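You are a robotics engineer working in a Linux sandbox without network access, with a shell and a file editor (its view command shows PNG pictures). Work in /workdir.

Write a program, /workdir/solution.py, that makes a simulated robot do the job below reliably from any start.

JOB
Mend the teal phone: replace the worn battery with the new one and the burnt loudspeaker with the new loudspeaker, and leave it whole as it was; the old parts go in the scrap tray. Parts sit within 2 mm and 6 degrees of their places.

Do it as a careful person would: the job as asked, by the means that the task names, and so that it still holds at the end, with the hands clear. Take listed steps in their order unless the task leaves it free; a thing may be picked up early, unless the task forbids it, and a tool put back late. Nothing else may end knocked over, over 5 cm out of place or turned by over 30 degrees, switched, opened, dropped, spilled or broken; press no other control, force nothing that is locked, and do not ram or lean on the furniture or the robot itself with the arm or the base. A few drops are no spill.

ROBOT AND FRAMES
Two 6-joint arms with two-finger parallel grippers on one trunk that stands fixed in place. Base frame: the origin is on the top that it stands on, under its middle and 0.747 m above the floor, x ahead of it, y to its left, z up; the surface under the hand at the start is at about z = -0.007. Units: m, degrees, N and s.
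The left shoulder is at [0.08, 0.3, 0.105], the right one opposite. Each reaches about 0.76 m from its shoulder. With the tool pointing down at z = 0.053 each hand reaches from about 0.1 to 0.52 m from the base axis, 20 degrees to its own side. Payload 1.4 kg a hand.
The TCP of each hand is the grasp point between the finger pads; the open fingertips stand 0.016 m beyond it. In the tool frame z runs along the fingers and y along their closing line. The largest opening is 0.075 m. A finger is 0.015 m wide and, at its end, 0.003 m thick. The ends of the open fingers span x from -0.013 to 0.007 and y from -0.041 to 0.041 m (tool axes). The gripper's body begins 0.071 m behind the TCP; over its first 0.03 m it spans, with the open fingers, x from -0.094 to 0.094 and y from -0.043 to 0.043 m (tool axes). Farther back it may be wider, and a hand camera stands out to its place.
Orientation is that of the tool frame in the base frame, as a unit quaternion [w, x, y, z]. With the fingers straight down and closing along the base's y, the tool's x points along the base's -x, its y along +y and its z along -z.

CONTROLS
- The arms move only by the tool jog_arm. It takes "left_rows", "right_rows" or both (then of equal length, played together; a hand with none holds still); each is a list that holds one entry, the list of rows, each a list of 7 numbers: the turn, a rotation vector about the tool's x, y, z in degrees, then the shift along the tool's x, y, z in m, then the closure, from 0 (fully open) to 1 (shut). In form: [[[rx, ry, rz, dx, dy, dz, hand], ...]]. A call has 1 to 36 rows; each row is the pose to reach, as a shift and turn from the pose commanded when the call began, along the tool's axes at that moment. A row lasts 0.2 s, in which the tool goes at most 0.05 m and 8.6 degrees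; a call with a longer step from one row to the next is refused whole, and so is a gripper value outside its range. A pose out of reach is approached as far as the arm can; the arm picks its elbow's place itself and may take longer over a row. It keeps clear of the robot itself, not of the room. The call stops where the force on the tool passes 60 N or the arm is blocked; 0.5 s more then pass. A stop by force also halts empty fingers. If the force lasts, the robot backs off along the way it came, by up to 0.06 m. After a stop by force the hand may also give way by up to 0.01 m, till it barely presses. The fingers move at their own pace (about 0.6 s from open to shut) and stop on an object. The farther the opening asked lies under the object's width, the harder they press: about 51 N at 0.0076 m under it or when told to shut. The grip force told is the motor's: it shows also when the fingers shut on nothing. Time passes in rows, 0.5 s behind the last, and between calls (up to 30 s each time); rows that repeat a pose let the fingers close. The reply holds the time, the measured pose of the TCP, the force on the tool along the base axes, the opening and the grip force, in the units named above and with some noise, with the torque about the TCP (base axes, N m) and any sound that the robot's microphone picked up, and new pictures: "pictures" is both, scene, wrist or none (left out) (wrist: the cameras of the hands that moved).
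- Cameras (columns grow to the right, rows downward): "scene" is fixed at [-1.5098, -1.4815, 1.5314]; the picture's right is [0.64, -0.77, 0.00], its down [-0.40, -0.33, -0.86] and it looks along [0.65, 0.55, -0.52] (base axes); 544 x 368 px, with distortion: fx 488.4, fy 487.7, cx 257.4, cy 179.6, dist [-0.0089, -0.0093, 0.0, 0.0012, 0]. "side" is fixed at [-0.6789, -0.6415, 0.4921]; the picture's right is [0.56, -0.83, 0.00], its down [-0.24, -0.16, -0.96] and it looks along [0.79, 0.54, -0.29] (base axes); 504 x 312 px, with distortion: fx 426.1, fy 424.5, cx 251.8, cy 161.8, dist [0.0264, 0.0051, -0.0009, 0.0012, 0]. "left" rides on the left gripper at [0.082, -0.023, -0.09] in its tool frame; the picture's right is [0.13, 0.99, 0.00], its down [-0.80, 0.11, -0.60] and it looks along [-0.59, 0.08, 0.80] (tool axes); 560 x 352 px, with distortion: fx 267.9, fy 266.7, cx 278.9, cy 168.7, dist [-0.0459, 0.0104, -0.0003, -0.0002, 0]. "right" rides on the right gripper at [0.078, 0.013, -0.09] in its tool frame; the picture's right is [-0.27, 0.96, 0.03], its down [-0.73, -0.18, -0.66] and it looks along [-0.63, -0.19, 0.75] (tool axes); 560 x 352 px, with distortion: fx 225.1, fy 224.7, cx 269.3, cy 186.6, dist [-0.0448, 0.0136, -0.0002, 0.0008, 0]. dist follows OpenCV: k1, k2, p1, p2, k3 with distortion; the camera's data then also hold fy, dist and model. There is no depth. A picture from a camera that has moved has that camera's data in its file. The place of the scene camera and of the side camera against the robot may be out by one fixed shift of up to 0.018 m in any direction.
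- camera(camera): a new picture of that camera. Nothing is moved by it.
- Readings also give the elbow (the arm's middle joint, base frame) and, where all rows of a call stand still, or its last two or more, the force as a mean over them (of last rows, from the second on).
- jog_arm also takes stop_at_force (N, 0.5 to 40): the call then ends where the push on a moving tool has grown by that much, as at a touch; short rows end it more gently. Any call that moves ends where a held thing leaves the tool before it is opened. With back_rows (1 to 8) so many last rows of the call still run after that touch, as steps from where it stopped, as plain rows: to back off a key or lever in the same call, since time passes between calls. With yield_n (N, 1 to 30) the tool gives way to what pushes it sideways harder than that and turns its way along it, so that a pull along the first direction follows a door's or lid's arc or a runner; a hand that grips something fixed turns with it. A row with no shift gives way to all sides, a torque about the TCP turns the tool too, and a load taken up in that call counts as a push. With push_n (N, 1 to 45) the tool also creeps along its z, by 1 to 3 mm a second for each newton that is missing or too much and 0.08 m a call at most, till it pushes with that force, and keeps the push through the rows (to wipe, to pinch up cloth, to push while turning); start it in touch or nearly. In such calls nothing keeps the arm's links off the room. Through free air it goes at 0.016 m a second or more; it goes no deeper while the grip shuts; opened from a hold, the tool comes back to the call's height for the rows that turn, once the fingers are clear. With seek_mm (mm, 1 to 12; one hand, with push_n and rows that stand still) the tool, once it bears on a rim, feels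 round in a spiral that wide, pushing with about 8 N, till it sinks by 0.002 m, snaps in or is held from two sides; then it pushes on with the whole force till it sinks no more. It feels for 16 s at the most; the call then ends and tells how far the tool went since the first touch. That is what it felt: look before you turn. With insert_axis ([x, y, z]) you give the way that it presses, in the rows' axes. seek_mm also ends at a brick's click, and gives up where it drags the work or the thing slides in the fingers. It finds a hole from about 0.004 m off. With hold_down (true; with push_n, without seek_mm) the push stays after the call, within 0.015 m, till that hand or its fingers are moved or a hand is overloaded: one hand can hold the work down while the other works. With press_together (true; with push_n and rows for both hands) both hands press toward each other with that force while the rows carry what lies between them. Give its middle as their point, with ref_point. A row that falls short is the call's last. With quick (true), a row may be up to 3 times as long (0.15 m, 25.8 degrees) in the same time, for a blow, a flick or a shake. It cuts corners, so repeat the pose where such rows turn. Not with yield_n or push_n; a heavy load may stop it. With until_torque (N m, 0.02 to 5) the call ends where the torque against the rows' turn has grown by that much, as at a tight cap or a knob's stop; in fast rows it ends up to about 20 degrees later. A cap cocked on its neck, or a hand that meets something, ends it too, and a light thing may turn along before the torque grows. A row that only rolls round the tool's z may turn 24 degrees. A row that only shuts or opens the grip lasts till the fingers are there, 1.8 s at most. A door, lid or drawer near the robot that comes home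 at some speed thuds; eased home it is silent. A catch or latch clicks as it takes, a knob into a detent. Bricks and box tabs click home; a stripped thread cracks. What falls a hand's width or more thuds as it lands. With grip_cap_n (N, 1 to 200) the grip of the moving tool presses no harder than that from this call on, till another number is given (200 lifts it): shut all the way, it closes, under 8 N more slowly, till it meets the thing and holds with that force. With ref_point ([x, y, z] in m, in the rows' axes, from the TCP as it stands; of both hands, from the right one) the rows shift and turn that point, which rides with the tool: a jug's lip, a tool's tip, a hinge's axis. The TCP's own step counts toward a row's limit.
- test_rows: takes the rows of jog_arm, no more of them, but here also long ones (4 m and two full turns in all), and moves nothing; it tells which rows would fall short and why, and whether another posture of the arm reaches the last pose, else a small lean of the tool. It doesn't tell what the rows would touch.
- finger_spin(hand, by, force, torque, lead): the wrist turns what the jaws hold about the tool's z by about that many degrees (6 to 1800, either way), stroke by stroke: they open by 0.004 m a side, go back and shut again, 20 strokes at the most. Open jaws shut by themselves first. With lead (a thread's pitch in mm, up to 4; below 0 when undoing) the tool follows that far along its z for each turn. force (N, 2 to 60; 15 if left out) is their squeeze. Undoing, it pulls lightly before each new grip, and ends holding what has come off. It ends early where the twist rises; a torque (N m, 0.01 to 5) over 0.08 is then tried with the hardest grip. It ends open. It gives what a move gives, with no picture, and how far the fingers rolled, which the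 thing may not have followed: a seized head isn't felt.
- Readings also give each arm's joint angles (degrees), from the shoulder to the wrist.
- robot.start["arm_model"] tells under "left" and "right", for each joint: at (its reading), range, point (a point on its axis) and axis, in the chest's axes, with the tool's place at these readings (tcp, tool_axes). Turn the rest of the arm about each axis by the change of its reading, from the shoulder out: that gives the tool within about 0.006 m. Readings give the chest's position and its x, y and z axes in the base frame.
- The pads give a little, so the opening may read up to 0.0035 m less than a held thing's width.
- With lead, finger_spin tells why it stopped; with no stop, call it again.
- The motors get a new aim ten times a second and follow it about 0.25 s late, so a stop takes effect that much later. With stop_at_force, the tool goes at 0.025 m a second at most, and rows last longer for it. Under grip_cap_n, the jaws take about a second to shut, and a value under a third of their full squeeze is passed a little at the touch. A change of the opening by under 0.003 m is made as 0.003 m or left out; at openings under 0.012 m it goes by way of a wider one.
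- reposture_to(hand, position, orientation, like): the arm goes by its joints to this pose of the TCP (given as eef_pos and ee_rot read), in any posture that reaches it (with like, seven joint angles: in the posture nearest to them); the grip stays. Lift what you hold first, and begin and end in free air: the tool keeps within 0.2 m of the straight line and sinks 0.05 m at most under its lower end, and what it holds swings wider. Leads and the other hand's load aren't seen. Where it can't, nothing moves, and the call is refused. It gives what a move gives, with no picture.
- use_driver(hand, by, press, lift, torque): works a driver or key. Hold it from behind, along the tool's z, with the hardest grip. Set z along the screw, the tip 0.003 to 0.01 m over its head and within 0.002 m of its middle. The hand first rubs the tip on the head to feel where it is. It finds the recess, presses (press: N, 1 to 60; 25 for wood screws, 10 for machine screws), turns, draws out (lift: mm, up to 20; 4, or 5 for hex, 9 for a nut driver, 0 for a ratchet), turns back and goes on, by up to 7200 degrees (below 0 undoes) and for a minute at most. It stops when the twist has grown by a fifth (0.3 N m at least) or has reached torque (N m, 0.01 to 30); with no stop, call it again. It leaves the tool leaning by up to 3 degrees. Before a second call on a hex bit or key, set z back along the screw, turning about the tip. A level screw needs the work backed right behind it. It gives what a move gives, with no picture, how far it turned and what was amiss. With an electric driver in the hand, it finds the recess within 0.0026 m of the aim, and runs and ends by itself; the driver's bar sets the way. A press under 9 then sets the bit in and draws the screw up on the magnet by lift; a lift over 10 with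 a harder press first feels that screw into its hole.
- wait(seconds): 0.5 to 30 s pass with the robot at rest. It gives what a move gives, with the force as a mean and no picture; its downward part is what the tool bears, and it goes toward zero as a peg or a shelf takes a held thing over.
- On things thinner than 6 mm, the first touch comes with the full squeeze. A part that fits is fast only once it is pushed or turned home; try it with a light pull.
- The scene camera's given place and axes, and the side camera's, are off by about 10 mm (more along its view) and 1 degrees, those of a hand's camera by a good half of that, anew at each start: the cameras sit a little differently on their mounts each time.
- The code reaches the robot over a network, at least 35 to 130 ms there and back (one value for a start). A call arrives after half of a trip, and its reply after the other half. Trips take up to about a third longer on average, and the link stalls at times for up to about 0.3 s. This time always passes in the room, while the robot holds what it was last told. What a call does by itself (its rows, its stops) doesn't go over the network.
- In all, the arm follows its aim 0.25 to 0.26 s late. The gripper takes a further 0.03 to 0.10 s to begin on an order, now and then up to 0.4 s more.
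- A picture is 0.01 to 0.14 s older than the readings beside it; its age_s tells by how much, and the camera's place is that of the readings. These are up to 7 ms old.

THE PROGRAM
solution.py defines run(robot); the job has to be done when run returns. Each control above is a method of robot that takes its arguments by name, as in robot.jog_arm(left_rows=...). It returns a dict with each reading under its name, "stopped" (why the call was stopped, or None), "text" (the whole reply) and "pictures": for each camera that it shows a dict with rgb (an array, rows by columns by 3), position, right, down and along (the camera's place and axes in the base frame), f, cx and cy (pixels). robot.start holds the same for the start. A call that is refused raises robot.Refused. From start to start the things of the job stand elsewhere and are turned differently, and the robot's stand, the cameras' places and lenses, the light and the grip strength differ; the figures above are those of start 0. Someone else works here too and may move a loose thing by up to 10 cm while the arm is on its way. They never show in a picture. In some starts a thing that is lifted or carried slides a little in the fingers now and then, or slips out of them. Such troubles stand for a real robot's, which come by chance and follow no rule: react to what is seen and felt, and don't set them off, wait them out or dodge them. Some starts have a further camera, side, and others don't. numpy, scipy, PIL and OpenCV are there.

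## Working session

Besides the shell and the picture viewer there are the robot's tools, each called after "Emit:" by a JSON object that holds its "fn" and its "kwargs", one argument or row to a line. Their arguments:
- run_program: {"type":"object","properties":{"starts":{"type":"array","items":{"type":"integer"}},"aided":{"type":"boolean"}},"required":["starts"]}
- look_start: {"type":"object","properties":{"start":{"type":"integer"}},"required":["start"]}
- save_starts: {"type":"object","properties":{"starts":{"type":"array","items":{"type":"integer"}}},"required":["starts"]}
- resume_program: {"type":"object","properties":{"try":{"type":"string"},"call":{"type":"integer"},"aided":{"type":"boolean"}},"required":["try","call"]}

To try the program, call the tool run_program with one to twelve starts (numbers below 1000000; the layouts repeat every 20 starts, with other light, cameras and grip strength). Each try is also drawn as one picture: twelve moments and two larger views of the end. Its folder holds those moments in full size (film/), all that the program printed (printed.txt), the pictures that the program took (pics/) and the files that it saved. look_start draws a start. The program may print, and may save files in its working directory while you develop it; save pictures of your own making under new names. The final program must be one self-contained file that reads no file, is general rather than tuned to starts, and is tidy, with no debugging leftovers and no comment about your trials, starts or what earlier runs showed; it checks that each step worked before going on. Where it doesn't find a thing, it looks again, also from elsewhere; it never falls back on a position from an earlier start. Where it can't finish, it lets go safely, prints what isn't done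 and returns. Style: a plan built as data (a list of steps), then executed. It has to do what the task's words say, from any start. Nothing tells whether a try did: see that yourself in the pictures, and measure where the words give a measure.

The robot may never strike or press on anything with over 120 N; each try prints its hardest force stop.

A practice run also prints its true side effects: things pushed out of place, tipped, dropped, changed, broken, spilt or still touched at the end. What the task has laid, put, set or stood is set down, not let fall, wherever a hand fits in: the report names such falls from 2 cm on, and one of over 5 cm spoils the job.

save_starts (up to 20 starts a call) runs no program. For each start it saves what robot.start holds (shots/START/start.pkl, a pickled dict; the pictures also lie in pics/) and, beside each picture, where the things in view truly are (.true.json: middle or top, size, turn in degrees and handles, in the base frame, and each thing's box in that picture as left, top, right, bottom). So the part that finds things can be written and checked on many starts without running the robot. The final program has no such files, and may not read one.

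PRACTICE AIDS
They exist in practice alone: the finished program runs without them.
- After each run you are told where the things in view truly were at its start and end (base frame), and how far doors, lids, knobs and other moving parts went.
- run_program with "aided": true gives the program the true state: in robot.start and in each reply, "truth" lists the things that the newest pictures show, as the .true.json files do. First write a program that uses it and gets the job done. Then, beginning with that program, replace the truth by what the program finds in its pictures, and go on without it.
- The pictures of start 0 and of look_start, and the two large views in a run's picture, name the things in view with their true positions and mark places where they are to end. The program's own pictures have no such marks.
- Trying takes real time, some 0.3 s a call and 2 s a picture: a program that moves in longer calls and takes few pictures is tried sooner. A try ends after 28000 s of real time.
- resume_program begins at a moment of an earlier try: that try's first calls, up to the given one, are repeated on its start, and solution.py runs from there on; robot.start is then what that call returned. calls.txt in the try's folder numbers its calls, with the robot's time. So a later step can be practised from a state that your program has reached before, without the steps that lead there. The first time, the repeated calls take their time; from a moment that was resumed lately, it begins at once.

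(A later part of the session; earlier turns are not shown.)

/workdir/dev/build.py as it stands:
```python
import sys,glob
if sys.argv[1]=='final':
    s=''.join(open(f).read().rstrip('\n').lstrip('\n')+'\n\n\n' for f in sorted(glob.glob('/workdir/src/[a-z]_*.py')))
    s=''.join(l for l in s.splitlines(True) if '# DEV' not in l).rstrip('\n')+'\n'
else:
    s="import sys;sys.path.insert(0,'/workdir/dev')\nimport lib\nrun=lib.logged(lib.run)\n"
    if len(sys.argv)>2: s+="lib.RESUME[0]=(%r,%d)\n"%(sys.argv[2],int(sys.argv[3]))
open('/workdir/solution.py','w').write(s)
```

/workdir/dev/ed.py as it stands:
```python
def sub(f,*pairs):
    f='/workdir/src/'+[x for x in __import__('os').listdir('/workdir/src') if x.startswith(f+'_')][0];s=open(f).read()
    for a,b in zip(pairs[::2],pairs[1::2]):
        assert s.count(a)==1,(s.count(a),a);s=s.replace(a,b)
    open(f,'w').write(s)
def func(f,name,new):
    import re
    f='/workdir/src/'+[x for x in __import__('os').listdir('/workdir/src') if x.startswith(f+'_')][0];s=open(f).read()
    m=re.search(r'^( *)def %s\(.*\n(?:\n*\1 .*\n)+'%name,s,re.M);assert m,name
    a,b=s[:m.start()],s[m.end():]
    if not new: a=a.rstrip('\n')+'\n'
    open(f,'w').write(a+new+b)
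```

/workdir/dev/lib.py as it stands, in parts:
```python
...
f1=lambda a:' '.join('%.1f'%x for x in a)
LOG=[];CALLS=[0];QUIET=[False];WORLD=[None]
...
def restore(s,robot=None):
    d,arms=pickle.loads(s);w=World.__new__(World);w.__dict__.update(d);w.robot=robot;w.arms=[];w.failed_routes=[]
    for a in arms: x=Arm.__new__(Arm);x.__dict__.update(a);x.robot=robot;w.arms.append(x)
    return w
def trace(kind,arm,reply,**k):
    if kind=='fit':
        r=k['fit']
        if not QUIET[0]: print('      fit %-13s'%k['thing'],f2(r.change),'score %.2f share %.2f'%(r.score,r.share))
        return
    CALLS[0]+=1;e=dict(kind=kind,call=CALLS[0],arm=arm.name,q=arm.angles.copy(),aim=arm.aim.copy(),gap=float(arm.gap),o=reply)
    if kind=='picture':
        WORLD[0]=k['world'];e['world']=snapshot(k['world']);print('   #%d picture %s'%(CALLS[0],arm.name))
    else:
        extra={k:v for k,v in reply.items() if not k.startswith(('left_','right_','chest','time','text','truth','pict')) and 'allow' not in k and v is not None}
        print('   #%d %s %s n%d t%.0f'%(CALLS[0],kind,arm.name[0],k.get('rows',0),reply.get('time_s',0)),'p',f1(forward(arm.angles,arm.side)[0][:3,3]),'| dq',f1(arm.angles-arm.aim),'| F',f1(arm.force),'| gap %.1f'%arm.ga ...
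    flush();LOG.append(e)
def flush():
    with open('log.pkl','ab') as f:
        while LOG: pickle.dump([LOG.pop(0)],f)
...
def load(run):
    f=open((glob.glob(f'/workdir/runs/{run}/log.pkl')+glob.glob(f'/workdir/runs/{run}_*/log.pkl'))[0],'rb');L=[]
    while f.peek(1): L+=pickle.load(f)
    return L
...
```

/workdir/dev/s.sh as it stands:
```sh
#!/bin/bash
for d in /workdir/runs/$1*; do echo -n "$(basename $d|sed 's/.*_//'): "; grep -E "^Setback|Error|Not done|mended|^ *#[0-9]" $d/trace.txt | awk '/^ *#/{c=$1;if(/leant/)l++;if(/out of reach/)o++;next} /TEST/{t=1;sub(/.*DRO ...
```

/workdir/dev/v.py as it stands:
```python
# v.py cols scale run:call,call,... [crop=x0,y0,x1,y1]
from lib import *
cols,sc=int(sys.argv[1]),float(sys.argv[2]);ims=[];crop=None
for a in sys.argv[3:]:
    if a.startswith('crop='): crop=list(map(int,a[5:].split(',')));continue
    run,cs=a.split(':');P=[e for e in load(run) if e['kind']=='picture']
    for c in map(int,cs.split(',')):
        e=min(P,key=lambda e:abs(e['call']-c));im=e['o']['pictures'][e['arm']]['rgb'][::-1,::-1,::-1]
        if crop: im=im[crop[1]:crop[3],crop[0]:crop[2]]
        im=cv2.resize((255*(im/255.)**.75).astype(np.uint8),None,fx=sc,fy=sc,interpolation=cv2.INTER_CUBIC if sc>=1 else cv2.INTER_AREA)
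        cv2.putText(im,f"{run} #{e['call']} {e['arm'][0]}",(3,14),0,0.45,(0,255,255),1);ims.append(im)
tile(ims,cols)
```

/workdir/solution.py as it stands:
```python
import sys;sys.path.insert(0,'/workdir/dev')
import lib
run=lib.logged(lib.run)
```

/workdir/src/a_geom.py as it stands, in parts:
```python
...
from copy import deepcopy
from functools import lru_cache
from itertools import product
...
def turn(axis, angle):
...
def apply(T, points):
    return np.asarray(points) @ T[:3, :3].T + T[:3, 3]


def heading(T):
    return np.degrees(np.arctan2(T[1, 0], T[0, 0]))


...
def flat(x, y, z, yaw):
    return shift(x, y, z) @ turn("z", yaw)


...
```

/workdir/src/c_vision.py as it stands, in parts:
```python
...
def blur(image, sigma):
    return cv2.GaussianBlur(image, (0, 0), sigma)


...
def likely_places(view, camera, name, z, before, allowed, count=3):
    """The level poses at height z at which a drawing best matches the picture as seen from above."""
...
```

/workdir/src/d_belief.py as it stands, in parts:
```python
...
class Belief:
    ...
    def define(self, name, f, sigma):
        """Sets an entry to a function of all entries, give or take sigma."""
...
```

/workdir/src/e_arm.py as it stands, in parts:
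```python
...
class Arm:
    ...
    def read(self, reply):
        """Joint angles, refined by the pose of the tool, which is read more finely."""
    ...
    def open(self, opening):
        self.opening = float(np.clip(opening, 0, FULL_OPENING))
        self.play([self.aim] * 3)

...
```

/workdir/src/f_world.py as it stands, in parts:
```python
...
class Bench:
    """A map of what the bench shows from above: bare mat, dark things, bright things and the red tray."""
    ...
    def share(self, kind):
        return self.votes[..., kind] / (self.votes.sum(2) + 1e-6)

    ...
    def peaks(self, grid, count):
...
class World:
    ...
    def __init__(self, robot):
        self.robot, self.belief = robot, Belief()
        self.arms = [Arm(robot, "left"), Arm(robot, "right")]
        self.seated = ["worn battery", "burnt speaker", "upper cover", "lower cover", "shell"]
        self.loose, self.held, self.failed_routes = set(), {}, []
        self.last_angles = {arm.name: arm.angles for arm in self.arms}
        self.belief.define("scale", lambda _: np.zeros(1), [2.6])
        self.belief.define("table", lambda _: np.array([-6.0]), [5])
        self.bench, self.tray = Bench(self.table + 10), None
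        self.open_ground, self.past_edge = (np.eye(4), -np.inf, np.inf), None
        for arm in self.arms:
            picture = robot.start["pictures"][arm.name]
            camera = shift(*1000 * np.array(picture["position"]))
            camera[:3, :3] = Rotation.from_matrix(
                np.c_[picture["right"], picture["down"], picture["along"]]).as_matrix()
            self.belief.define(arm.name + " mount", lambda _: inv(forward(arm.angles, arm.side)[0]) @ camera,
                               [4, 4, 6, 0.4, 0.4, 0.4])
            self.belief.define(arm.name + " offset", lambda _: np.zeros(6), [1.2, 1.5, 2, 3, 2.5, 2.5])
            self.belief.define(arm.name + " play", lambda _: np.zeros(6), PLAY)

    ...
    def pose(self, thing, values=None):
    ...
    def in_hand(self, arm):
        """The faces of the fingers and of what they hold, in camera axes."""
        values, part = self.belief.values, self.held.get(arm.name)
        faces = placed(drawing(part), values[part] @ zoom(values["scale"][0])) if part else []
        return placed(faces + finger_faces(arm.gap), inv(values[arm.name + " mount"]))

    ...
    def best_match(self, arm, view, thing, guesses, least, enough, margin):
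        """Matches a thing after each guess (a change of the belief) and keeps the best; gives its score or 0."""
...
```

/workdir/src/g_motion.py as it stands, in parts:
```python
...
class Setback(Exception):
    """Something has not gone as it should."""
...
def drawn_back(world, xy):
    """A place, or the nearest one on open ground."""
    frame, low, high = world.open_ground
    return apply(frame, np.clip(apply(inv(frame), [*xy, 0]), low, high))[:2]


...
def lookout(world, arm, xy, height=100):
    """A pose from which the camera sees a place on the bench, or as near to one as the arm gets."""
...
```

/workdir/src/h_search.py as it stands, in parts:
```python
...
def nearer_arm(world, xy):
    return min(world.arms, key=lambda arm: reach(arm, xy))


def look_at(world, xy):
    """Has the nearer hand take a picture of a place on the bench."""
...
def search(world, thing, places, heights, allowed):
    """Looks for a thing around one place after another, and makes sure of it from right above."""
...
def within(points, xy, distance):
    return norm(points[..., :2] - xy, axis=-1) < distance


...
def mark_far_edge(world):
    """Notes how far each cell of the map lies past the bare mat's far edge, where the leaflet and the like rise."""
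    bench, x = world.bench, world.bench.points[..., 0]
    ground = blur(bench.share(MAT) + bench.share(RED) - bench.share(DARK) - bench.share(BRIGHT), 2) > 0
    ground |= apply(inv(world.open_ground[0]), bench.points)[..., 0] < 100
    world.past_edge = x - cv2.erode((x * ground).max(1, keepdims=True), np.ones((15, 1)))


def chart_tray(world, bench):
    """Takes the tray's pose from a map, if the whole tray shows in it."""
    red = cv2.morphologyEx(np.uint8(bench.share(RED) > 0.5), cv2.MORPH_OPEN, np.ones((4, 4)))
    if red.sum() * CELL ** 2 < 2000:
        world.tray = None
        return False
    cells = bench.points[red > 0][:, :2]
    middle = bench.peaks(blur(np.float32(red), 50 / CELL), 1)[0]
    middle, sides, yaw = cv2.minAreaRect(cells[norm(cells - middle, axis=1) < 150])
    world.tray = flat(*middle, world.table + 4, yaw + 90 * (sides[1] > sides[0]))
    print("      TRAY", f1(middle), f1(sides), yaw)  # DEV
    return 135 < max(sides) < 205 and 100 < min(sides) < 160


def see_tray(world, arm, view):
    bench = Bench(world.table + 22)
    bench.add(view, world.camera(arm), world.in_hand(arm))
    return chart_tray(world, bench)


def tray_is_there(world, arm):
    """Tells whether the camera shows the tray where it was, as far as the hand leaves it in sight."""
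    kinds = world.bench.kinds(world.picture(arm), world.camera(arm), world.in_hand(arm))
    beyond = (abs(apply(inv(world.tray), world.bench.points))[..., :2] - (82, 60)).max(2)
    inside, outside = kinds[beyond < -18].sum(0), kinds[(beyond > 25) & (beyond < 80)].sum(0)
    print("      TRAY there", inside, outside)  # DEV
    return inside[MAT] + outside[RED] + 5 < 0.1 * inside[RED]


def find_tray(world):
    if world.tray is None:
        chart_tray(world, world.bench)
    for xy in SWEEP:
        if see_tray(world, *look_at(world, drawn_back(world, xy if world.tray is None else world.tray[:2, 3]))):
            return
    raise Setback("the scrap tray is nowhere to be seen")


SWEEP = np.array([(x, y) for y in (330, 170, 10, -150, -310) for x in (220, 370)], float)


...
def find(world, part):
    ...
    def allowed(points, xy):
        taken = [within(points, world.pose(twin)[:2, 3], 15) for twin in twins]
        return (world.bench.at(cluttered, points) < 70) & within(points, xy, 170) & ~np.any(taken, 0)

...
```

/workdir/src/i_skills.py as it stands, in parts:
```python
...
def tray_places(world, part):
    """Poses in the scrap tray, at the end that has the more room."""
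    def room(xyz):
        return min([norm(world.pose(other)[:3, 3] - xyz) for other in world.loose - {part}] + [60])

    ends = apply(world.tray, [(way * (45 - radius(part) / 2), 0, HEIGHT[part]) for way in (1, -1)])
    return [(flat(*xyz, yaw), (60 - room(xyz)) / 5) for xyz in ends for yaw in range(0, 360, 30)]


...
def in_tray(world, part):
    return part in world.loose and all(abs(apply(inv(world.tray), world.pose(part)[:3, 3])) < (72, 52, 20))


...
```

```bash
cd /workdir/dev; python3 - <<'E'
from ed import *
sub('a','from functools import lru_cache','from functools import lru_cache, partial')
func('f','spot','''    def locate(self, arm, thing, place, sigma):
        """Enters a level place that a camera shows, so that it follows what is later learnt of that arm's errors."""
        def level(values):
            camera = self.camera(arm, values)
            ray, z = camera[:3, :3] @ seen[:3, 3], values["table"][0] + height * (1 + values["scale"][0] / 100)
            return flat(*camera[:3, 3] + ray * (z - camera[2, 3]) / ray[2], heading(camera @ seen))

        seen, height = inv(self.camera(arm)) @ place, place[2, 3] - self.table
        self.belief.define(thing, level, sigma)

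    def spot(self, arm, view, thing, heights, allowed):
        """Looks for a thing anywhere in a picture, with its top near one of the heights over the bench."""
        name = thing if thing != "phone" else "shell" if "shell" in self.seated else "frame"
        sigma = [8, 8, 0.4, 0.2, 0.2, 7] if thing == "phone" else [5, 5, 7, 2, 2, 7]
        guesses = [partial(self.locate, arm, thing, place @ turn("z", yaw), sigma) for height in heights for place in
                   likely_places(view, self.camera(arm), name, self.table + height, self.in_hand(arm), allowed)
                   for yaw in (0, 180)]
        return self.best_match(arm, view, thing, guesses, GOOD_SCORE, 1, 0)
''')
sub('f','self.bench, self.tray = Bench(self.table + 10), None','self.bench = Bench(self.table + 10)')
func('h','chart_tray','''def tray_in(world, bench):
    """The tray's pose in a map, or None, and whether the whole tray shows there."""
    red = cv2.morphologyEx(np.uint8(bench.share(RED) > 0.5), cv2.MORPH_OPEN, np.ones((4, 4)))
    if red.sum() * CELL ** 2 < 2000:
        return None, False
    cells = bench.points[red > 0][:, :2]
    middle = bench.peaks(blur(np.float32(red), 50 / CELL), 1)[0]
    middle, sides, yaw = cv2.minAreaRect(cells[norm(cells - middle, axis=1) < 150])
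    print("      TRAY", f1(middle), f1(sides), yaw)  # DEV
    whole = 135 < max(sides) < 205 and 100 < min(sides) < 160
    return flat(*middle, world.table + 4, yaw + 90 * (sides[1] > sides[0])), whole
''')
func('h','see_tray','')
func('h','find_tray','''def find_tray(world):
    tray = world.pose("tray") if "tray" in world.belief.values else tray_in(world, world.bench)[0]
    for xy in SWEEP:
        arm, view = look_at(world, drawn_back(world, xy if tray is None else tray[:2, 3]))
        rim_map = Bench(world.table + 22)
        rim_map.add(view, world.camera(arm), world.in_hand(arm))
        tray, whole = tray_in(world, rim_map)
        if whole:
            return world.locate(arm, "tray", tray, [2, 2, 0.4, 0.2, 0.2, 2])
    raise Setback("the scrap tray is nowhere to be seen")
''')
sub('h','inv(world.tray)','inv(world.pose("tray"))')
sub('i','apply(world.tray, [','apply(world.pose("tray"), [',
 '    return part in world.loose and all(abs(apply(inv(world.tray), world.pose(part)[:3, 3])) < (72, 52, 20))','    return part in world.loose and all(abs(apply(inv(world.pose("tray")), world.pose(part)[:3, 3])) < (72, 52, 20))')
E
sed -n '/^def tray_in/,/^SWEEP/p' ../src/h_search.py | grep -n "^def\|^$" | tr '\n' ' '; grep -n "\.tray\b\|see_tray\|chart_tray" ../src/*.py; grep -n "belief.values\b[^\[]" ../src/*.py | cut -c1-140
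python3 - <<'E'
s=open('/workdir/dev/lib.py').read()
if 'MOVED' not in s:
    s=s.replace("    flush();LOG.append(e)\n","""    for t in reply.get('truth') or []:
        n,p=t.get('name'),t.get('middle')
        if n in('leaflet','parts rest','scrap tray') and p is not None:
            if n in SEEN and norm(np.subtract(p,SEEN[n][0]))>2e-4: print('MOVED',n,SEEN[n],p,CALLS[0])
            SEEN[n]=(p,CALLS[0])
    flush();LOG.append(e)
SEEN={}
""")
    open('/workdir/dev/lib.py','w').write(s)
E
python3 -c "
from lib import *
import json
print(str(json.load(open(glob.glob('/workdir/shots/*/pics/*left.true.json')[0])))[:500])"; python3 build.py dev
```

```text
1:def tray_in(world, bench): 12: 13: 14:def tray_is_there(world, arm): 21: 22: 23:def find_tray(world): 33: 34: ../src/f_world.py:89:        return self.hand(arm, values) @ (values or self.belief.values)[arm.name + " mount"]
../src/f_world.py:163:        values, part = self.belief.values, self.held.get(arm.name)
../src/h_search.py:122:    tray = world.pose("tray") if "tray" in world.belief.values else tray_in(world, world.bench)[0]
../src/h_search.py:138:    if part in world.belief.values:
../src/i_skills.py:297:                                    @ inv((values or world.belief.values)[part]))
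{'time_s': 0.0, 'things': [{'name': 'phone frame', 'centre': [0.269, 0.062, 0.025], 'size': [0.061, 0.129, 0.005], 'yaw': -98.0, 'tilt': 0, 'foot_top_z': [0.023, 0.027]}, {'name': 'battery', 'centre': [0.188, 0.252, 0.007], 'size': [0.049, 0.062, 0.004], 'yaw': -91.0, 'tilt': 0, 'foot_top_z': [0.004, 0.009]}, {'name': 'loudspeaker', 'centre': [0.209, 0.196, 0.007], 'size': [0.021, 0.013, 0.004], 'yaw': -67.0, 'tilt': 0, 'foot_top_z': [0.004, 0.009]}, {'name': 'back shell', 'centre': [0.269, 0.06
```

```bash
cd /workdir/dev; sed -i "s/t.get('middle')/t.get('centre')/; s/for t in reply.get('truth') or \[\]:/for t in (lambda x:x.get('things',[]) if isinstance(x,dict) else x)(reply.get('truth') or []):/" lib.py; grep -n "truth" lib.py | cut -c1-160; python3 -c "import lib"
```

```text
23:        extra={k:v for k,v in reply.items() if not k.startswith(('left_','right_','chest','time','text','truth','pict')) and 'allow' not in k and v is not No
25:    for t in (lambda x:x.get('things',[]) if isinstance(x,dict) else x)(reply.get('truth') or []):
```

Emit:
{"fn": "run_program", "kwargs": {
  "starts": [218,220,238,232,236,224],
  "aided": true
}}

```text
start 218: the program ran to its end; ended at 642 s after 404 calls; force stops 0; side effects: none; picture: runs/061_start218/film.png
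truly, at the start (base frame, m): phone frame middle [0.339, 0.04, 0.024], turned -85.0 degrees; battery middle [0.321, 0.209, 0.005], turned -33.0 degrees; loudspeaker middle [0.361, 0.154, 0.005], turned -52.0 degrees; back shell middle [0.339, 0.04, 0.027], turned -85.0 degrees; scrap top [0.37, -0.237, -0.006], turned -68.0 degrees; scrap tray middle [0.37, -0.237, 0.002], turned -68.0 degrees; parts rest middle [0.338, 0.184, -0.004], turned -45.0 degrees; leaflet middle [0.547, 0.176, 0.12], turned -84.0 degrees; air duster can middle [0.63, -0.418, 0.085], turned -104.0 degrees; shell carton middle [0.531, 0.563, 0.072], turned -130.0 degrees; shell carton middle [0.537, 0.565, 0.039], turned -125.0 degrees; shell carton middle [0.542, 0.567, 0.007], turned -132.0 degrees
truly, at the end (base frame, m): phone frame middle [0.339, 0.04, 0.024], turned -85.0 degrees; battery middle [0.332, 0.04, 0.026], turned -85.0 degrees; back shell middle [0.339, 0.04, 0.027], turned -85.0 degrees; worn battery middle [0.362, -0.213, -0.004], turned -63.0 degrees; burnt loudspeaker middle [0.385, -0.272, -0.004], turned 148.0 degrees; scrap top [0.37, -0.237, -0.006], turned -68.0 degrees; scrap tray middle [0.37, -0.237, 0.002], turned -68.0 degrees; parts rest middle [0.338, 0.184, -0.004], turned -45.0 degrees; shell carton middle [0.531, 0.563, 0.072], turned -130.0 degrees; shell carton middle [0.537, 0.565, 0.039], turned -125.0 degrees; shell carton middle [0.542, 0.567, 0.007], turned -132.0 degrees; leaflet middle [0.551, 0.177, 0.12], turned -85.0 degrees; air duster can middle [0.63, -0.418, 0.085], turned -104.0 degrees

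start 220: the program ran to its end; ended at 878 s after 554 calls; force stops 0; side effects: none; picture: runs/061_start220/film.png
truly, at the start (base frame, m): phone frame middle [0.35, 0.038, 0.026], turned -100.0 degrees; battery middle [0.287, 0.245, 0.007], turned 127.0 degrees; loudspeaker middle [0.309, 0.18, 0.007], turned 87.0 degrees; back shell middle [0.35, 0.038, 0.029], turned -100.0 degrees; scrap top [0.313, -0.282, -0.003], turned -97.0 degrees; scrap tray middle [0.313, -0.282, 0.006], turned -97.0 degrees; parts rest middle [0.295, 0.216, -0.001], turned -71.0 degrees; air duster can middle [0.584, -0.496, 0.083], turned -68.0 degrees; leaflet middle [0.602, -0.088, 0.116], turned -100.0 degrees; shell carton middle [0.723, 0.417, 0.077], turned -111.0 degrees; shell carton middle [0.728, 0.421, 0.044], turned -106.0 degrees; shell carton middle [0.732, 0.424, 0.01], turned -113.0 degrees
truly, at the end (base frame, m): phone frame middle [0.35, 0.038, 0.026], turned -100.0 degrees; battery middle [0.343, 0.04, 0.029], turned -101.0 degrees; back shell middle [0.35, 0.038, 0.029], turned -100.0 degrees; worn battery middle [0.314, -0.257, -0.001], turned -92.0 degrees; burnt loudspeaker middle [0.306, -0.319, -0.001], turned 178.0 degrees; scrap top [0.313, -0.282, -0.003], turned -97.0 degrees; scrap tray middle [0.313, -0.282, 0.006], turned -97.0 degrees; parts rest middle [0.295, 0.215, -0.001], turned -71.0 degrees; air duster can middle [0.584, -0.496, 0.083], turned -68.0 degrees

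start 238: the program ran to its end; ended at 692 s after 442 calls; force stops 0; side effects: none; picture: runs/061_start238/film.png
truly, at the start (base frame, m): phone frame middle [0.339, 0.04, 0.024], turned -85.0 degrees; battery middle [0.321, 0.209, 0.005], turned -33.0 degrees; loudspeaker middle [0.361, 0.154, 0.005], turned -52.0 degrees; back shell middle [0.339, 0.04, 0.027], turned -85.0 degrees; scrap top [0.37, -0.237, -0.006], turned -68.0 degrees; scrap tray middle [0.37, -0.237, 0.002], turned -68.0 degrees; parts rest middle [0.338, 0.184, -0.004], turned -45.0 degrees; leaflet middle [0.547, 0.176, 0.12], turned -84.0 degrees; air duster can middle [0.63, -0.418, 0.085], turned -104.0 degrees; shell carton middle [0.531, 0.563, 0.072], turned -130.0 degrees; shell carton middle [0.537, 0.565, 0.039], turned -125.0 degrees; shell carton middle [0.542, 0.567, 0.007], turned -132.0 degrees
truly, at the end (base frame, m): phone frame middle [0.339, 0.04, 0.024], turned -85.0 degrees; battery middle [0.332, 0.04, 0.026], turned -85.0 degrees; back shell middle [0.339, 0.04, 0.027], turned -85.0 degrees; worn battery middle [0.361, -0.212, -0.004], turned -62.0 degrees; burnt loudspeaker middle [0.385, -0.272, -0.004], turned 148.0 degrees; scrap top [0.37, -0.237, -0.006], turned -68.0 degrees; scrap tray middle [0.37, -0.237, 0.002], turned -68.0 degrees; parts rest middle [0.338, 0.184, -0.004], turned -45.0 degrees; shell carton middle [0.531, 0.563, 0.072], turned -130.0 degrees; shell carton middle [0.537, 0.565, 0.039], turned -125.0 degrees; shell carton middle [0.542, 0.567, 0.007], turned -132.0 degrees; leaflet middle [0.547, 0.176, 0.12], turned -84.0 degrees; air duster can middle [0.63, -0.418, 0.085], turned -104.0 degrees

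start 232: the program ran to its end; ended at 687 s after 450 calls; force stops 0; side effects: none; picture: runs/061_start232/film.png
truly, at the start (base frame, m): phone frame middle [0.334, 0.112, 0.027], turned -75.0 degrees; battery middle [0.274, 0.35, 0.009], turned -88.0 degrees; loudspeaker middle [0.279, 0.293, 0.009], turned 105.0 degrees; back shell middle [0.334, 0.112, 0.03], turned -75.0 degrees; scrap top [0.444, -0.164, -0.001], turned -90.0 degrees; leaflet middle [0.547, 0.186, 0.125], turned -69.0 degrees; scrap tray middle [0.444, -0.164, 0.008], turned -90.0 degrees; parts rest middle [0.278, 0.328, 0.001], turned -83.0 degrees; air duster can middle [0.766, -0.266, 0.087], turned -128.0 degrees; shell carton middle [0.481, 0.656, 0.078], turned -61.0 degrees
truly, at the end (base frame, m): phone frame middle [0.334, 0.112, 0.027], turned -75.0 degrees; battery middle [0.328, 0.111, 0.03], turned -75.0 degrees; back shell middle [0.334, 0.112, 0.03], turned -76.0 degrees; worn battery middle [0.445, -0.189, 0.001], turned -90.0 degrees; burnt loudspeaker middle [0.443, -0.124, 0.001], turned -150.0 degrees; scrap top [0.444, -0.164, -0.001], turned -90.0 degrees; parts rest middle [0.278, 0.328, 0.001], turned -83.0 degrees; shell carton middle [0.481, 0.656, 0.078], turned -61.0 degrees; shell carton middle [0.481, 0.662, 0.045], turned -56.0 degrees; scrap tray middle [0.444, -0.164, 0.008], turned -90.0 degrees; shell carton middle [0.481, 0.668, 0.012], turned -63.0 degrees; leaflet middle [0.547, 0.186, 0.125], turned -69.0 degrees

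start 236: the program ran to its end; ended at 731 s after 441 calls; force stops 0; side effects: none; picture: runs/061_start236/film.png
truly, at the start (base frame, m): phone frame middle [0.304, 0.064, 0.022], turned -79.0 degrees; battery middle [0.247, 0.299, 0.004], turned 91.0 degrees; loudspeaker middle [0.242, 0.229, 0.004], turned -107.0 degrees; back shell middle [0.304, 0.064, 0.025], turned -79.0 degrees; scrap top [0.399, -0.211, -0.006], turned -98.0 degrees; scrap tray middle [0.399, -0.211, 0.002], turned -98.0 degrees; leaflet middle [0.529, 0.19, 0.126], turned -83.0 degrees; parts rest middle [0.244, 0.266, -0.004], turned -92.0 degrees; shell carton middle [0.484, 0.562, 0.073], turned -106.0 degrees; shell carton middle [0.488, 0.566, 0.04], turned -101.0 degrees; air duster can middle [0.701, -0.33, 0.086], turned -50.0 degrees; shell carton middle [0.492, 0.57, 0.007], turned -108.0 degrees
truly, at the end (base frame, m): phone frame middle [0.304, 0.064, 0.022], turned -79.0 degrees; battery middle [0.297, 0.062, 0.025], turned -79.0 degrees; loudspeaker middle [0.257, 0.042, 0.025], turned -79.0 degrees; back shell middle [0.304, 0.064, 0.025], turned -79.0 degrees; worn battery middle [0.397, -0.235, -0.004], turned -92.0 degrees; burnt loudspeaker middle [0.405, -0.172, -0.004], turned 149.0 degrees; scrap top [0.399, -0.211, -0.006], turned -98.0 degrees; parts rest middle [0.244, 0.266, -0.004], turned -92.0 degrees; scrap tray middle [0.399, -0.211, 0.002], turned -98.0 degrees; shell carton middle [0.484, 0.562, 0.073], turned -106.0 degrees; shell carton middle [0.488, 0.566, 0.04], turned -101.0 degrees; shell carton middle [0.492, 0.57, 0.007], turned -108.0 degrees; leaflet middle [0.529, 0.19, 0.126], turned -83.0 degrees

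start 224: the program ran to its end; ended at 813 s after 529 calls; force stops 0; side effects: none; picture: runs/061_start224/film.png
truly, at the start (base frame, m): phone frame middle [0.294, 0.107, 0.029], turned -82.0 degrees; battery middle [0.212, 0.299, 0.011], turned -78.0 degrees; loudspeaker middle [0.235, 0.236, 0.011], turned 127.0 degrees; back shell middle [0.294, 0.107, 0.032], turned -82.0 degrees; scrap top [0.363, -0.181, 0.001], turned -82.0 degrees; leaflet middle [0.523, 0.235, 0.138], turned -71.0 degrees; scrap tray middle [0.363, -0.181, 0.01], turned -82.0 degrees; parts rest middle [0.223, 0.271, 0.003], turned -71.0 degrees; air duster can middle [0.609, -0.354, 0.08], turned -115.0 degrees; shell carton middle [0.459, 0.623, 0.08], turned -50.0 degrees; shell carton middle [0.458, 0.628, 0.047], turned -45.0 degrees; shell carton middle [0.457, 0.634, 0.014], turned -52.0 degrees
truly, at the end (base frame, m): phone frame middle [0.294, 0.107, 0.029], turned -82.0 degrees; battery middle [0.288, 0.106, 0.032], turned -82.0 degrees; loudspeaker middle [0.246, 0.089, 0.032], turned -81.0 degrees; back shell middle [0.294, 0.107, 0.032], turned -82.0 degrees; worn battery middle [0.361, -0.155, 0.003], turned -61.0 degrees; burnt loudspeaker middle [0.371, -0.219, 0.003], turned -151.0 degrees; scrap top [0.363, -0.181, 0.001], turned -82.0 degrees; parts rest middle [0.223, 0.271, 0.003], turned -71.0 degrees; scrap tray middle [0.363, -0.181, 0.01], turned -82.0 degrees; shell carton middle [0.459, 0.623, 0.08], turned -50.0 degrees; shell carton middle [0.458, 0.628, 0.047], turned -45.0 degrees; shell carton middle [0.457, 0.634, 0.014], turned -52.0 degrees; leaflet middle [0.523, 0.235, 0.138], turned -71.0 degrees; air duster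 can middle [0.609, -0.354, 0.08], turned -115.0 degrees
```

```bash
cd /workdir/dev; ./s.sh 061; grep MOVED ../runs/061*/trace.txt | cut -c9-150; n=$(grep -n "MOVED leaf" ../runs/061_start218/trace.txt | head -1 | cut -d: -f1); head -$((n+3)) ../runs/061_start218/trace.txt | grep -E "#|STEP|MOVED" | tail -14 | tr -s ' ' | cut -c1-130
```

```text
start218: #404 The phone is mended.; 
start220: #554 The phone is mended.; 
start224: #529 The phone is mended.; 
start232: #83 shell didn't come off; #450 The phone is mended.; 
start236: #441 The phone is mended.; 
start238: #442 The phone is mended.; 
061_start218/trace.txt:MOVED leaflet ([0.547, 0.176, 0.12], 50) [0.551, 0.177, 0.12] 51
061_start220/trace.txt:MOVED parts rest ([0.295, 0.216, -0.001], 321) [0.295, 0.215, -0.001] 322
 #43 picture right
 #44 play r n9 t72 p 203.5 -381.3 137.6 | dq 0.2 0.4 0.1 -0.1 0.4 0.7 | F -0.1 0.0 -0.8 | gap 75.0 
 #45 picture right
STEP mark_far_edge [] call 45 cpu 6
STEP find_tray [] call 45 cpu 6
 #46 play r n12 t75 p 358.2 -236.9 92.5 | dq 0.1 0.4 0.1 -0.0 -0.1 0.3 | F 0.6 -0.6 -1.7 | gap 75.0 
 #47 picture right
STEP find ['new battery'] call 47 cpu 6
 #48 play r n14 t78 p 205.7 -383.3 141.0 | dq 0.1 -0.1 -0.5 -0.3 0.5 0.8 | F 0.6 0.3 0.1 | gap 75.0 
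 #49 play l n11 t81 p 352.8 328.0 93.4 | dq -0.0 0.2 0.2 -0.2 -0.3 0.2 | F -0.2 -1.2 0.7 | gap 75.0 
 #50 picture left
 #51 play l n11 t86 p 463.0 263.7 99.6 | dq -0.1 -0.3 0.3 -0.2 -0.1 0.1 | F 0.2 -0.2 -0.1 | gap 75.0 
MOVED leaflet ([0.547, 0.176, 0.12], 50) [0.551, 0.177, 0.12] 51
 #52 picture left
```

```bash
cd /workdir/dev; awk '/#50 /,/STEP find \[.new speaker/' ../runs/061_start218/trace.txt | sed 's/| dq[^|]*//' | tr -s ' ' | cut -c1-100 | head -50; python3 v.py 3 0.75 061_start218:50,52,54; cat > t4.py <<'E'
from lib import *
import re
# how far out the hands go in the find steps
for d in sorted(glob.glob('/workdir/runs/0[456]*/trace.txt')):
    s=open(d).read();m=re.search(r"STEP find \['new battery'\](.*?)STEP set_aside",s,re.S)
    if not m: continue
    P=[(float(a),float(b)) for a,b in re.findall(r'play l n\d+ t\d+ p (\S+) (\S+)',m[1])]
    if len(P)>4: print(d.split('/')[-2],' '.join('%d,%d'%p for p in P))
E
python3 t4.py
```

```text
 #50 picture left
 fit new battery 4.32 -1.31 3.30 -0.18 0.41 -3.23 0.06 score 0.36 share 0.63
 fit new battery -4.27 1.00 3.57 0.35 -0.20 -3.18 0.08 score 0.40 share 0.35
 fit new battery -0.05 2.13 -4.46 0.26 0.13 6.17 -0.08 score 0.34 share 0.34
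 fit new battery 3.74 -4.17 -5.42 -0.24 -0.45 0.12 -0.08 score 0.45 share 0.08
 fit new battery -1.71 -3.94 1.21 0.82 0.50 4.86 -0.18 score 0.55 share 0.48
 fit new battery -0.84 -8.74 -11.68 1.04 0.00 4.84 0.08 score 0.41 share 0.45
 #51 play l n11 t86 p 463.0 263.7 99.6 | F 0.2 -0.2 -0.1 | gap 75.0 
MOVED leaflet ([0.547, 0.176, 0.12], 50) [0.551, 0.177, 0.12] 51
 #52 picture left
 fit new battery -0.01 7.05 18.05 -1.09 4.37 -1.66 0.23 score 0.37 share 1.00
 fit new battery -1.90 -8.97 25.54 -3.33 -0.90 0.28 0.25 score 0.37 share 1.00
 fit new battery 0.62 -2.41 -1.65 -0.03 2.53 -0.91 -0.12 score 0.33 share 1.00
 fit new battery -1.55 2.71 -5.30 0.78 0.96 -1.47 -0.18 score 0.30 share 1.00
 fit new battery -8.03 -1.43 0.69 1.35 -2.70 -13.99 -0.08 score 0.41 share 0.70
 fit new battery 8.04 1.86 0.17 -0.80 2.06 -14.00 -0.11 score 0.37 share 0.50
 #53 play l n18 t91 p 188.9 422.9 137.1 | F -0.4 -0.5 -0.6 | gap 75.0 
 #54 play r n13 t94 p 376.0 -298.8 93.5 | F -0.5 0.8 -1.5 | gap 75.0 
 #55 picture right
 fit new battery -0.92 2.58 3.10 -0.63 -0.19 -6.10 -0.01 score 0.28 share 0.70
 fit new battery 2.92 -4.11 6.52 0.48 0.47 -5.97 -0.04 score 0.22 share 0.65
 fit new battery -0.36 -2.99 -1.46 0.41 -0.06 3.56 -0.08 score 0.20 share 1.00
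 fit new battery -1.43 -4.02 -4.22 0.16 0.15 -9.30 -0.04 score 0.04 share 1.00
 fit new battery -0.73 -2.45 -4.16 0.91 -0.56 2.00 -0.11 score 0.17 share 1.00
 fit new battery -1.05 1.12 1.06 -0.21 -0.68 6.38 0.05 score 0.14 share 1.00
 #56 play r n13 t99 p 207.3 -381.9 140.9 | F 0.2 0.2 0.3 | gap 75.0 
 #57 play l n9 t101 p 235.9 327.2 89.7 | F -0.2 -0.1 0.3 | gap 75.0 
 #58 picture left
 fit new battery -0.47 0.40 0.31 0.92 0.17 -1.33 0.04 score 0.83 share 1.00
 fit new battery 5.10 -0.55 0.28 -0.93 0.13 -1.25 0.04 score 0.61 share 1.00
 fit new battery -3.22 20.25 3.09 -1.11 0.09 -1.31 -1.23 score 0.62 share 1.00
 fit new battery 7.80 -20.36 3.16 1.10 0.18 -1.36 -1.28 score 0.83 share 1.00
 fit new battery 1.25 -0.74 -3.12 -0.20 -0.25 -1.10 -0.03 score 0.39 share 0.67
 fit new battery -0.15 -0.56 -4.70 1.20 -0.12 -0.42 -0.17 score 0.21 share 0.53
 #59 play l n9 t106 p 304.5 212.6 92.2 | F 0.1 0.0 0.1 | gap 75.0 
 #60 picture left
 fit new battery -0.83 0.41 1.02 0.32 0.16 -1.36 0.05 score 0.78 share 1.00
 fit new battery 5.90 -0.86 1.84 -0.95 0.23 -1.06 0.12 score 0.58 share 1.00
 fit new battery -6.49 -20.19 -11.67 0.39 -8.86 19.29 -1.04 score 0.47 share 1.00
 fit new battery 1.05 17.28 3.22 -0.03 3.43 18.92 -0.36 score 0.40 share 1.00
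 fit new battery -1.66 25.38 0.38 0.40 0.03 8.69 0.33 score 0.78 share 1.00
 fit new battery 2.48 -9.43 -26.43 -0.30 -0.08 8.56 -0.69 score 0.40 share 1.00
STATE {'phone': '336.7 47.9 30.3 0.0 -0.0 7.3', 'new battery': '313.7 217.4 2.3 0.4 0.2 58.8'} scale
STEP find ['new speaker'] call 60 cpu 12
041_start143 344,276 232,484 226,330 219,240 219,240 199,201
041_start150 225,332 272,324 209,181 216,151 216,151 253,102
042_start154 214,329 282,271 288,272 173,416 213,329 320,225
042_start156 301,331 250,457 232,331 238,300 237,301 228,234
042_start163 343,277 178,419 225,329 220,241 219,240 198,200
042_start164 240,471 228,327 232,300 232,300 222,238
042_start166 226,328 356,326 203,178 330,85 331,88 314,24
043_start154 306,225 287,273 286,272 173,419 307,223 326,223
043_start174 304,225 287,273 287,271 303,225 323,225
043_start177 180,63 180,134 183,133 180,421 182,63 191,65
052_start187 356,357 238,326 254,350 253,350 262,289
053_start194 216,328 285,271 287,273 175,416 215,328 325,224
053_start197 186,64 183,134 184,132 180,423 186,65 188,67
055_start194 214,327 284,272 287,273 174,416 214,328 344,329 323,222
055_start197 186,67 183,134 185,132 179,424 185,68 191,66
060_start218 352,327 459,263 189,422 236,326 303,213 307,210 348,157
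061_start218 352,328 463,263 188,422 235,327 304,212 307,211 348,157
```

View /workdir/pics/m.png

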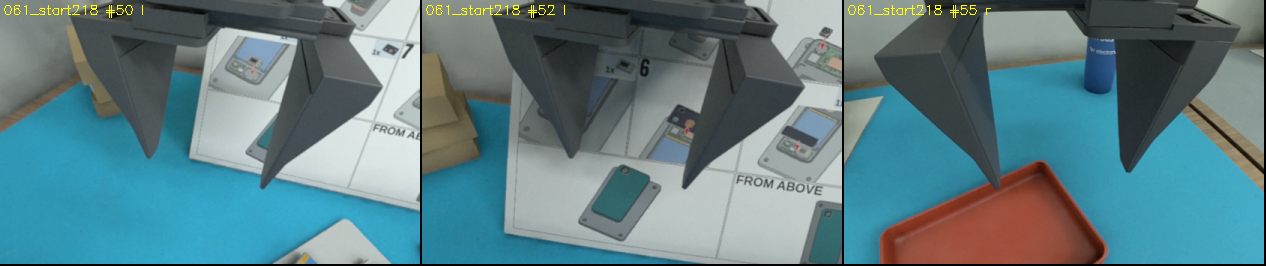

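```bash
cd /workdir/dev; cat > t5.py <<'E'
from lib import *
def jut(w,pose):
    front=apply(pose,GRIPPER_FRONT);return max(w.bench.at(w.past_edge, front) - 0.4 * (front[:, 2] - w.table)) + 8
R=[]
for d in sorted(glob.glob('/workdir/runs/0[456]*/log.pkl')):
    run=d.split('/')[-2]
    try: L=[e for e in load(run) if e['kind']=='step' and e.get('step')==('set_aside','shell')]
    except Exception: continue
    if not L: continue
    w=restore(L[0]['world']);mark_far_edge(w)
    P=[w.pose(p)[:3,3] for p in('new battery','new speaker')]
    R.append((max(w.bench.at(w.past_edge,p) for p in P),max(jut(w,lookout(w,nearer_arm(w,p),p[:2])) for p in P),run,int(run.split('start')[1])%20))
for r in sorted(R)[::-1][:12]: print('%.0f %.0f %s L%d'%r)
print(len(R))
e=[e for e in load('061_start218') if e['call']==52 and e['kind']=='picture'][0];w=restore(e['world']);p=w.pose('new battery')[:3,3]
print('false',p,w.bench.at(w.past_edge,p),jut(w,lookout(w,w.arms[0],p[:2])))
E
python3 t5.py
```

```text
-48 -23 052_start186 L6
-48 -27 042_start166 L6
-52 -27 040_start146 L6
-60 -39 061_start218 L18
-60 -39 060_start218 L18
-64 -39 061_start238 L18
-64 -39 042_start158 L18
-64 -39 040_start138 L18
-64 -43 043_start178 L18
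-64 -43 042_start154 L14
-68 -47 043_start154 L14
-68 -51 040_start134 L14
86
false [489.5  274.53   3.86] 80.0 65.07021157947173
```

```bash
cd /workdir/dev; python3 - <<'E'
from ed import *
sub('h','        return (world.bench.at(cluttered, points) < 70) & within(points, xy, 170) & ~np.any(taken, 0)',
'''        on_bench = (world.bench.at(cluttered, points) < 70) & (world.bench.at(world.past_edge, points) < 10)
        return on_bench & within(points, xy, 170) & ~np.any(taken, 0)''')
E
python3 build.py final; cd ..; awk 'length>120' solution.py; python3 -c "import solution"; grep -c DEV solution.py
```

```text
0
```

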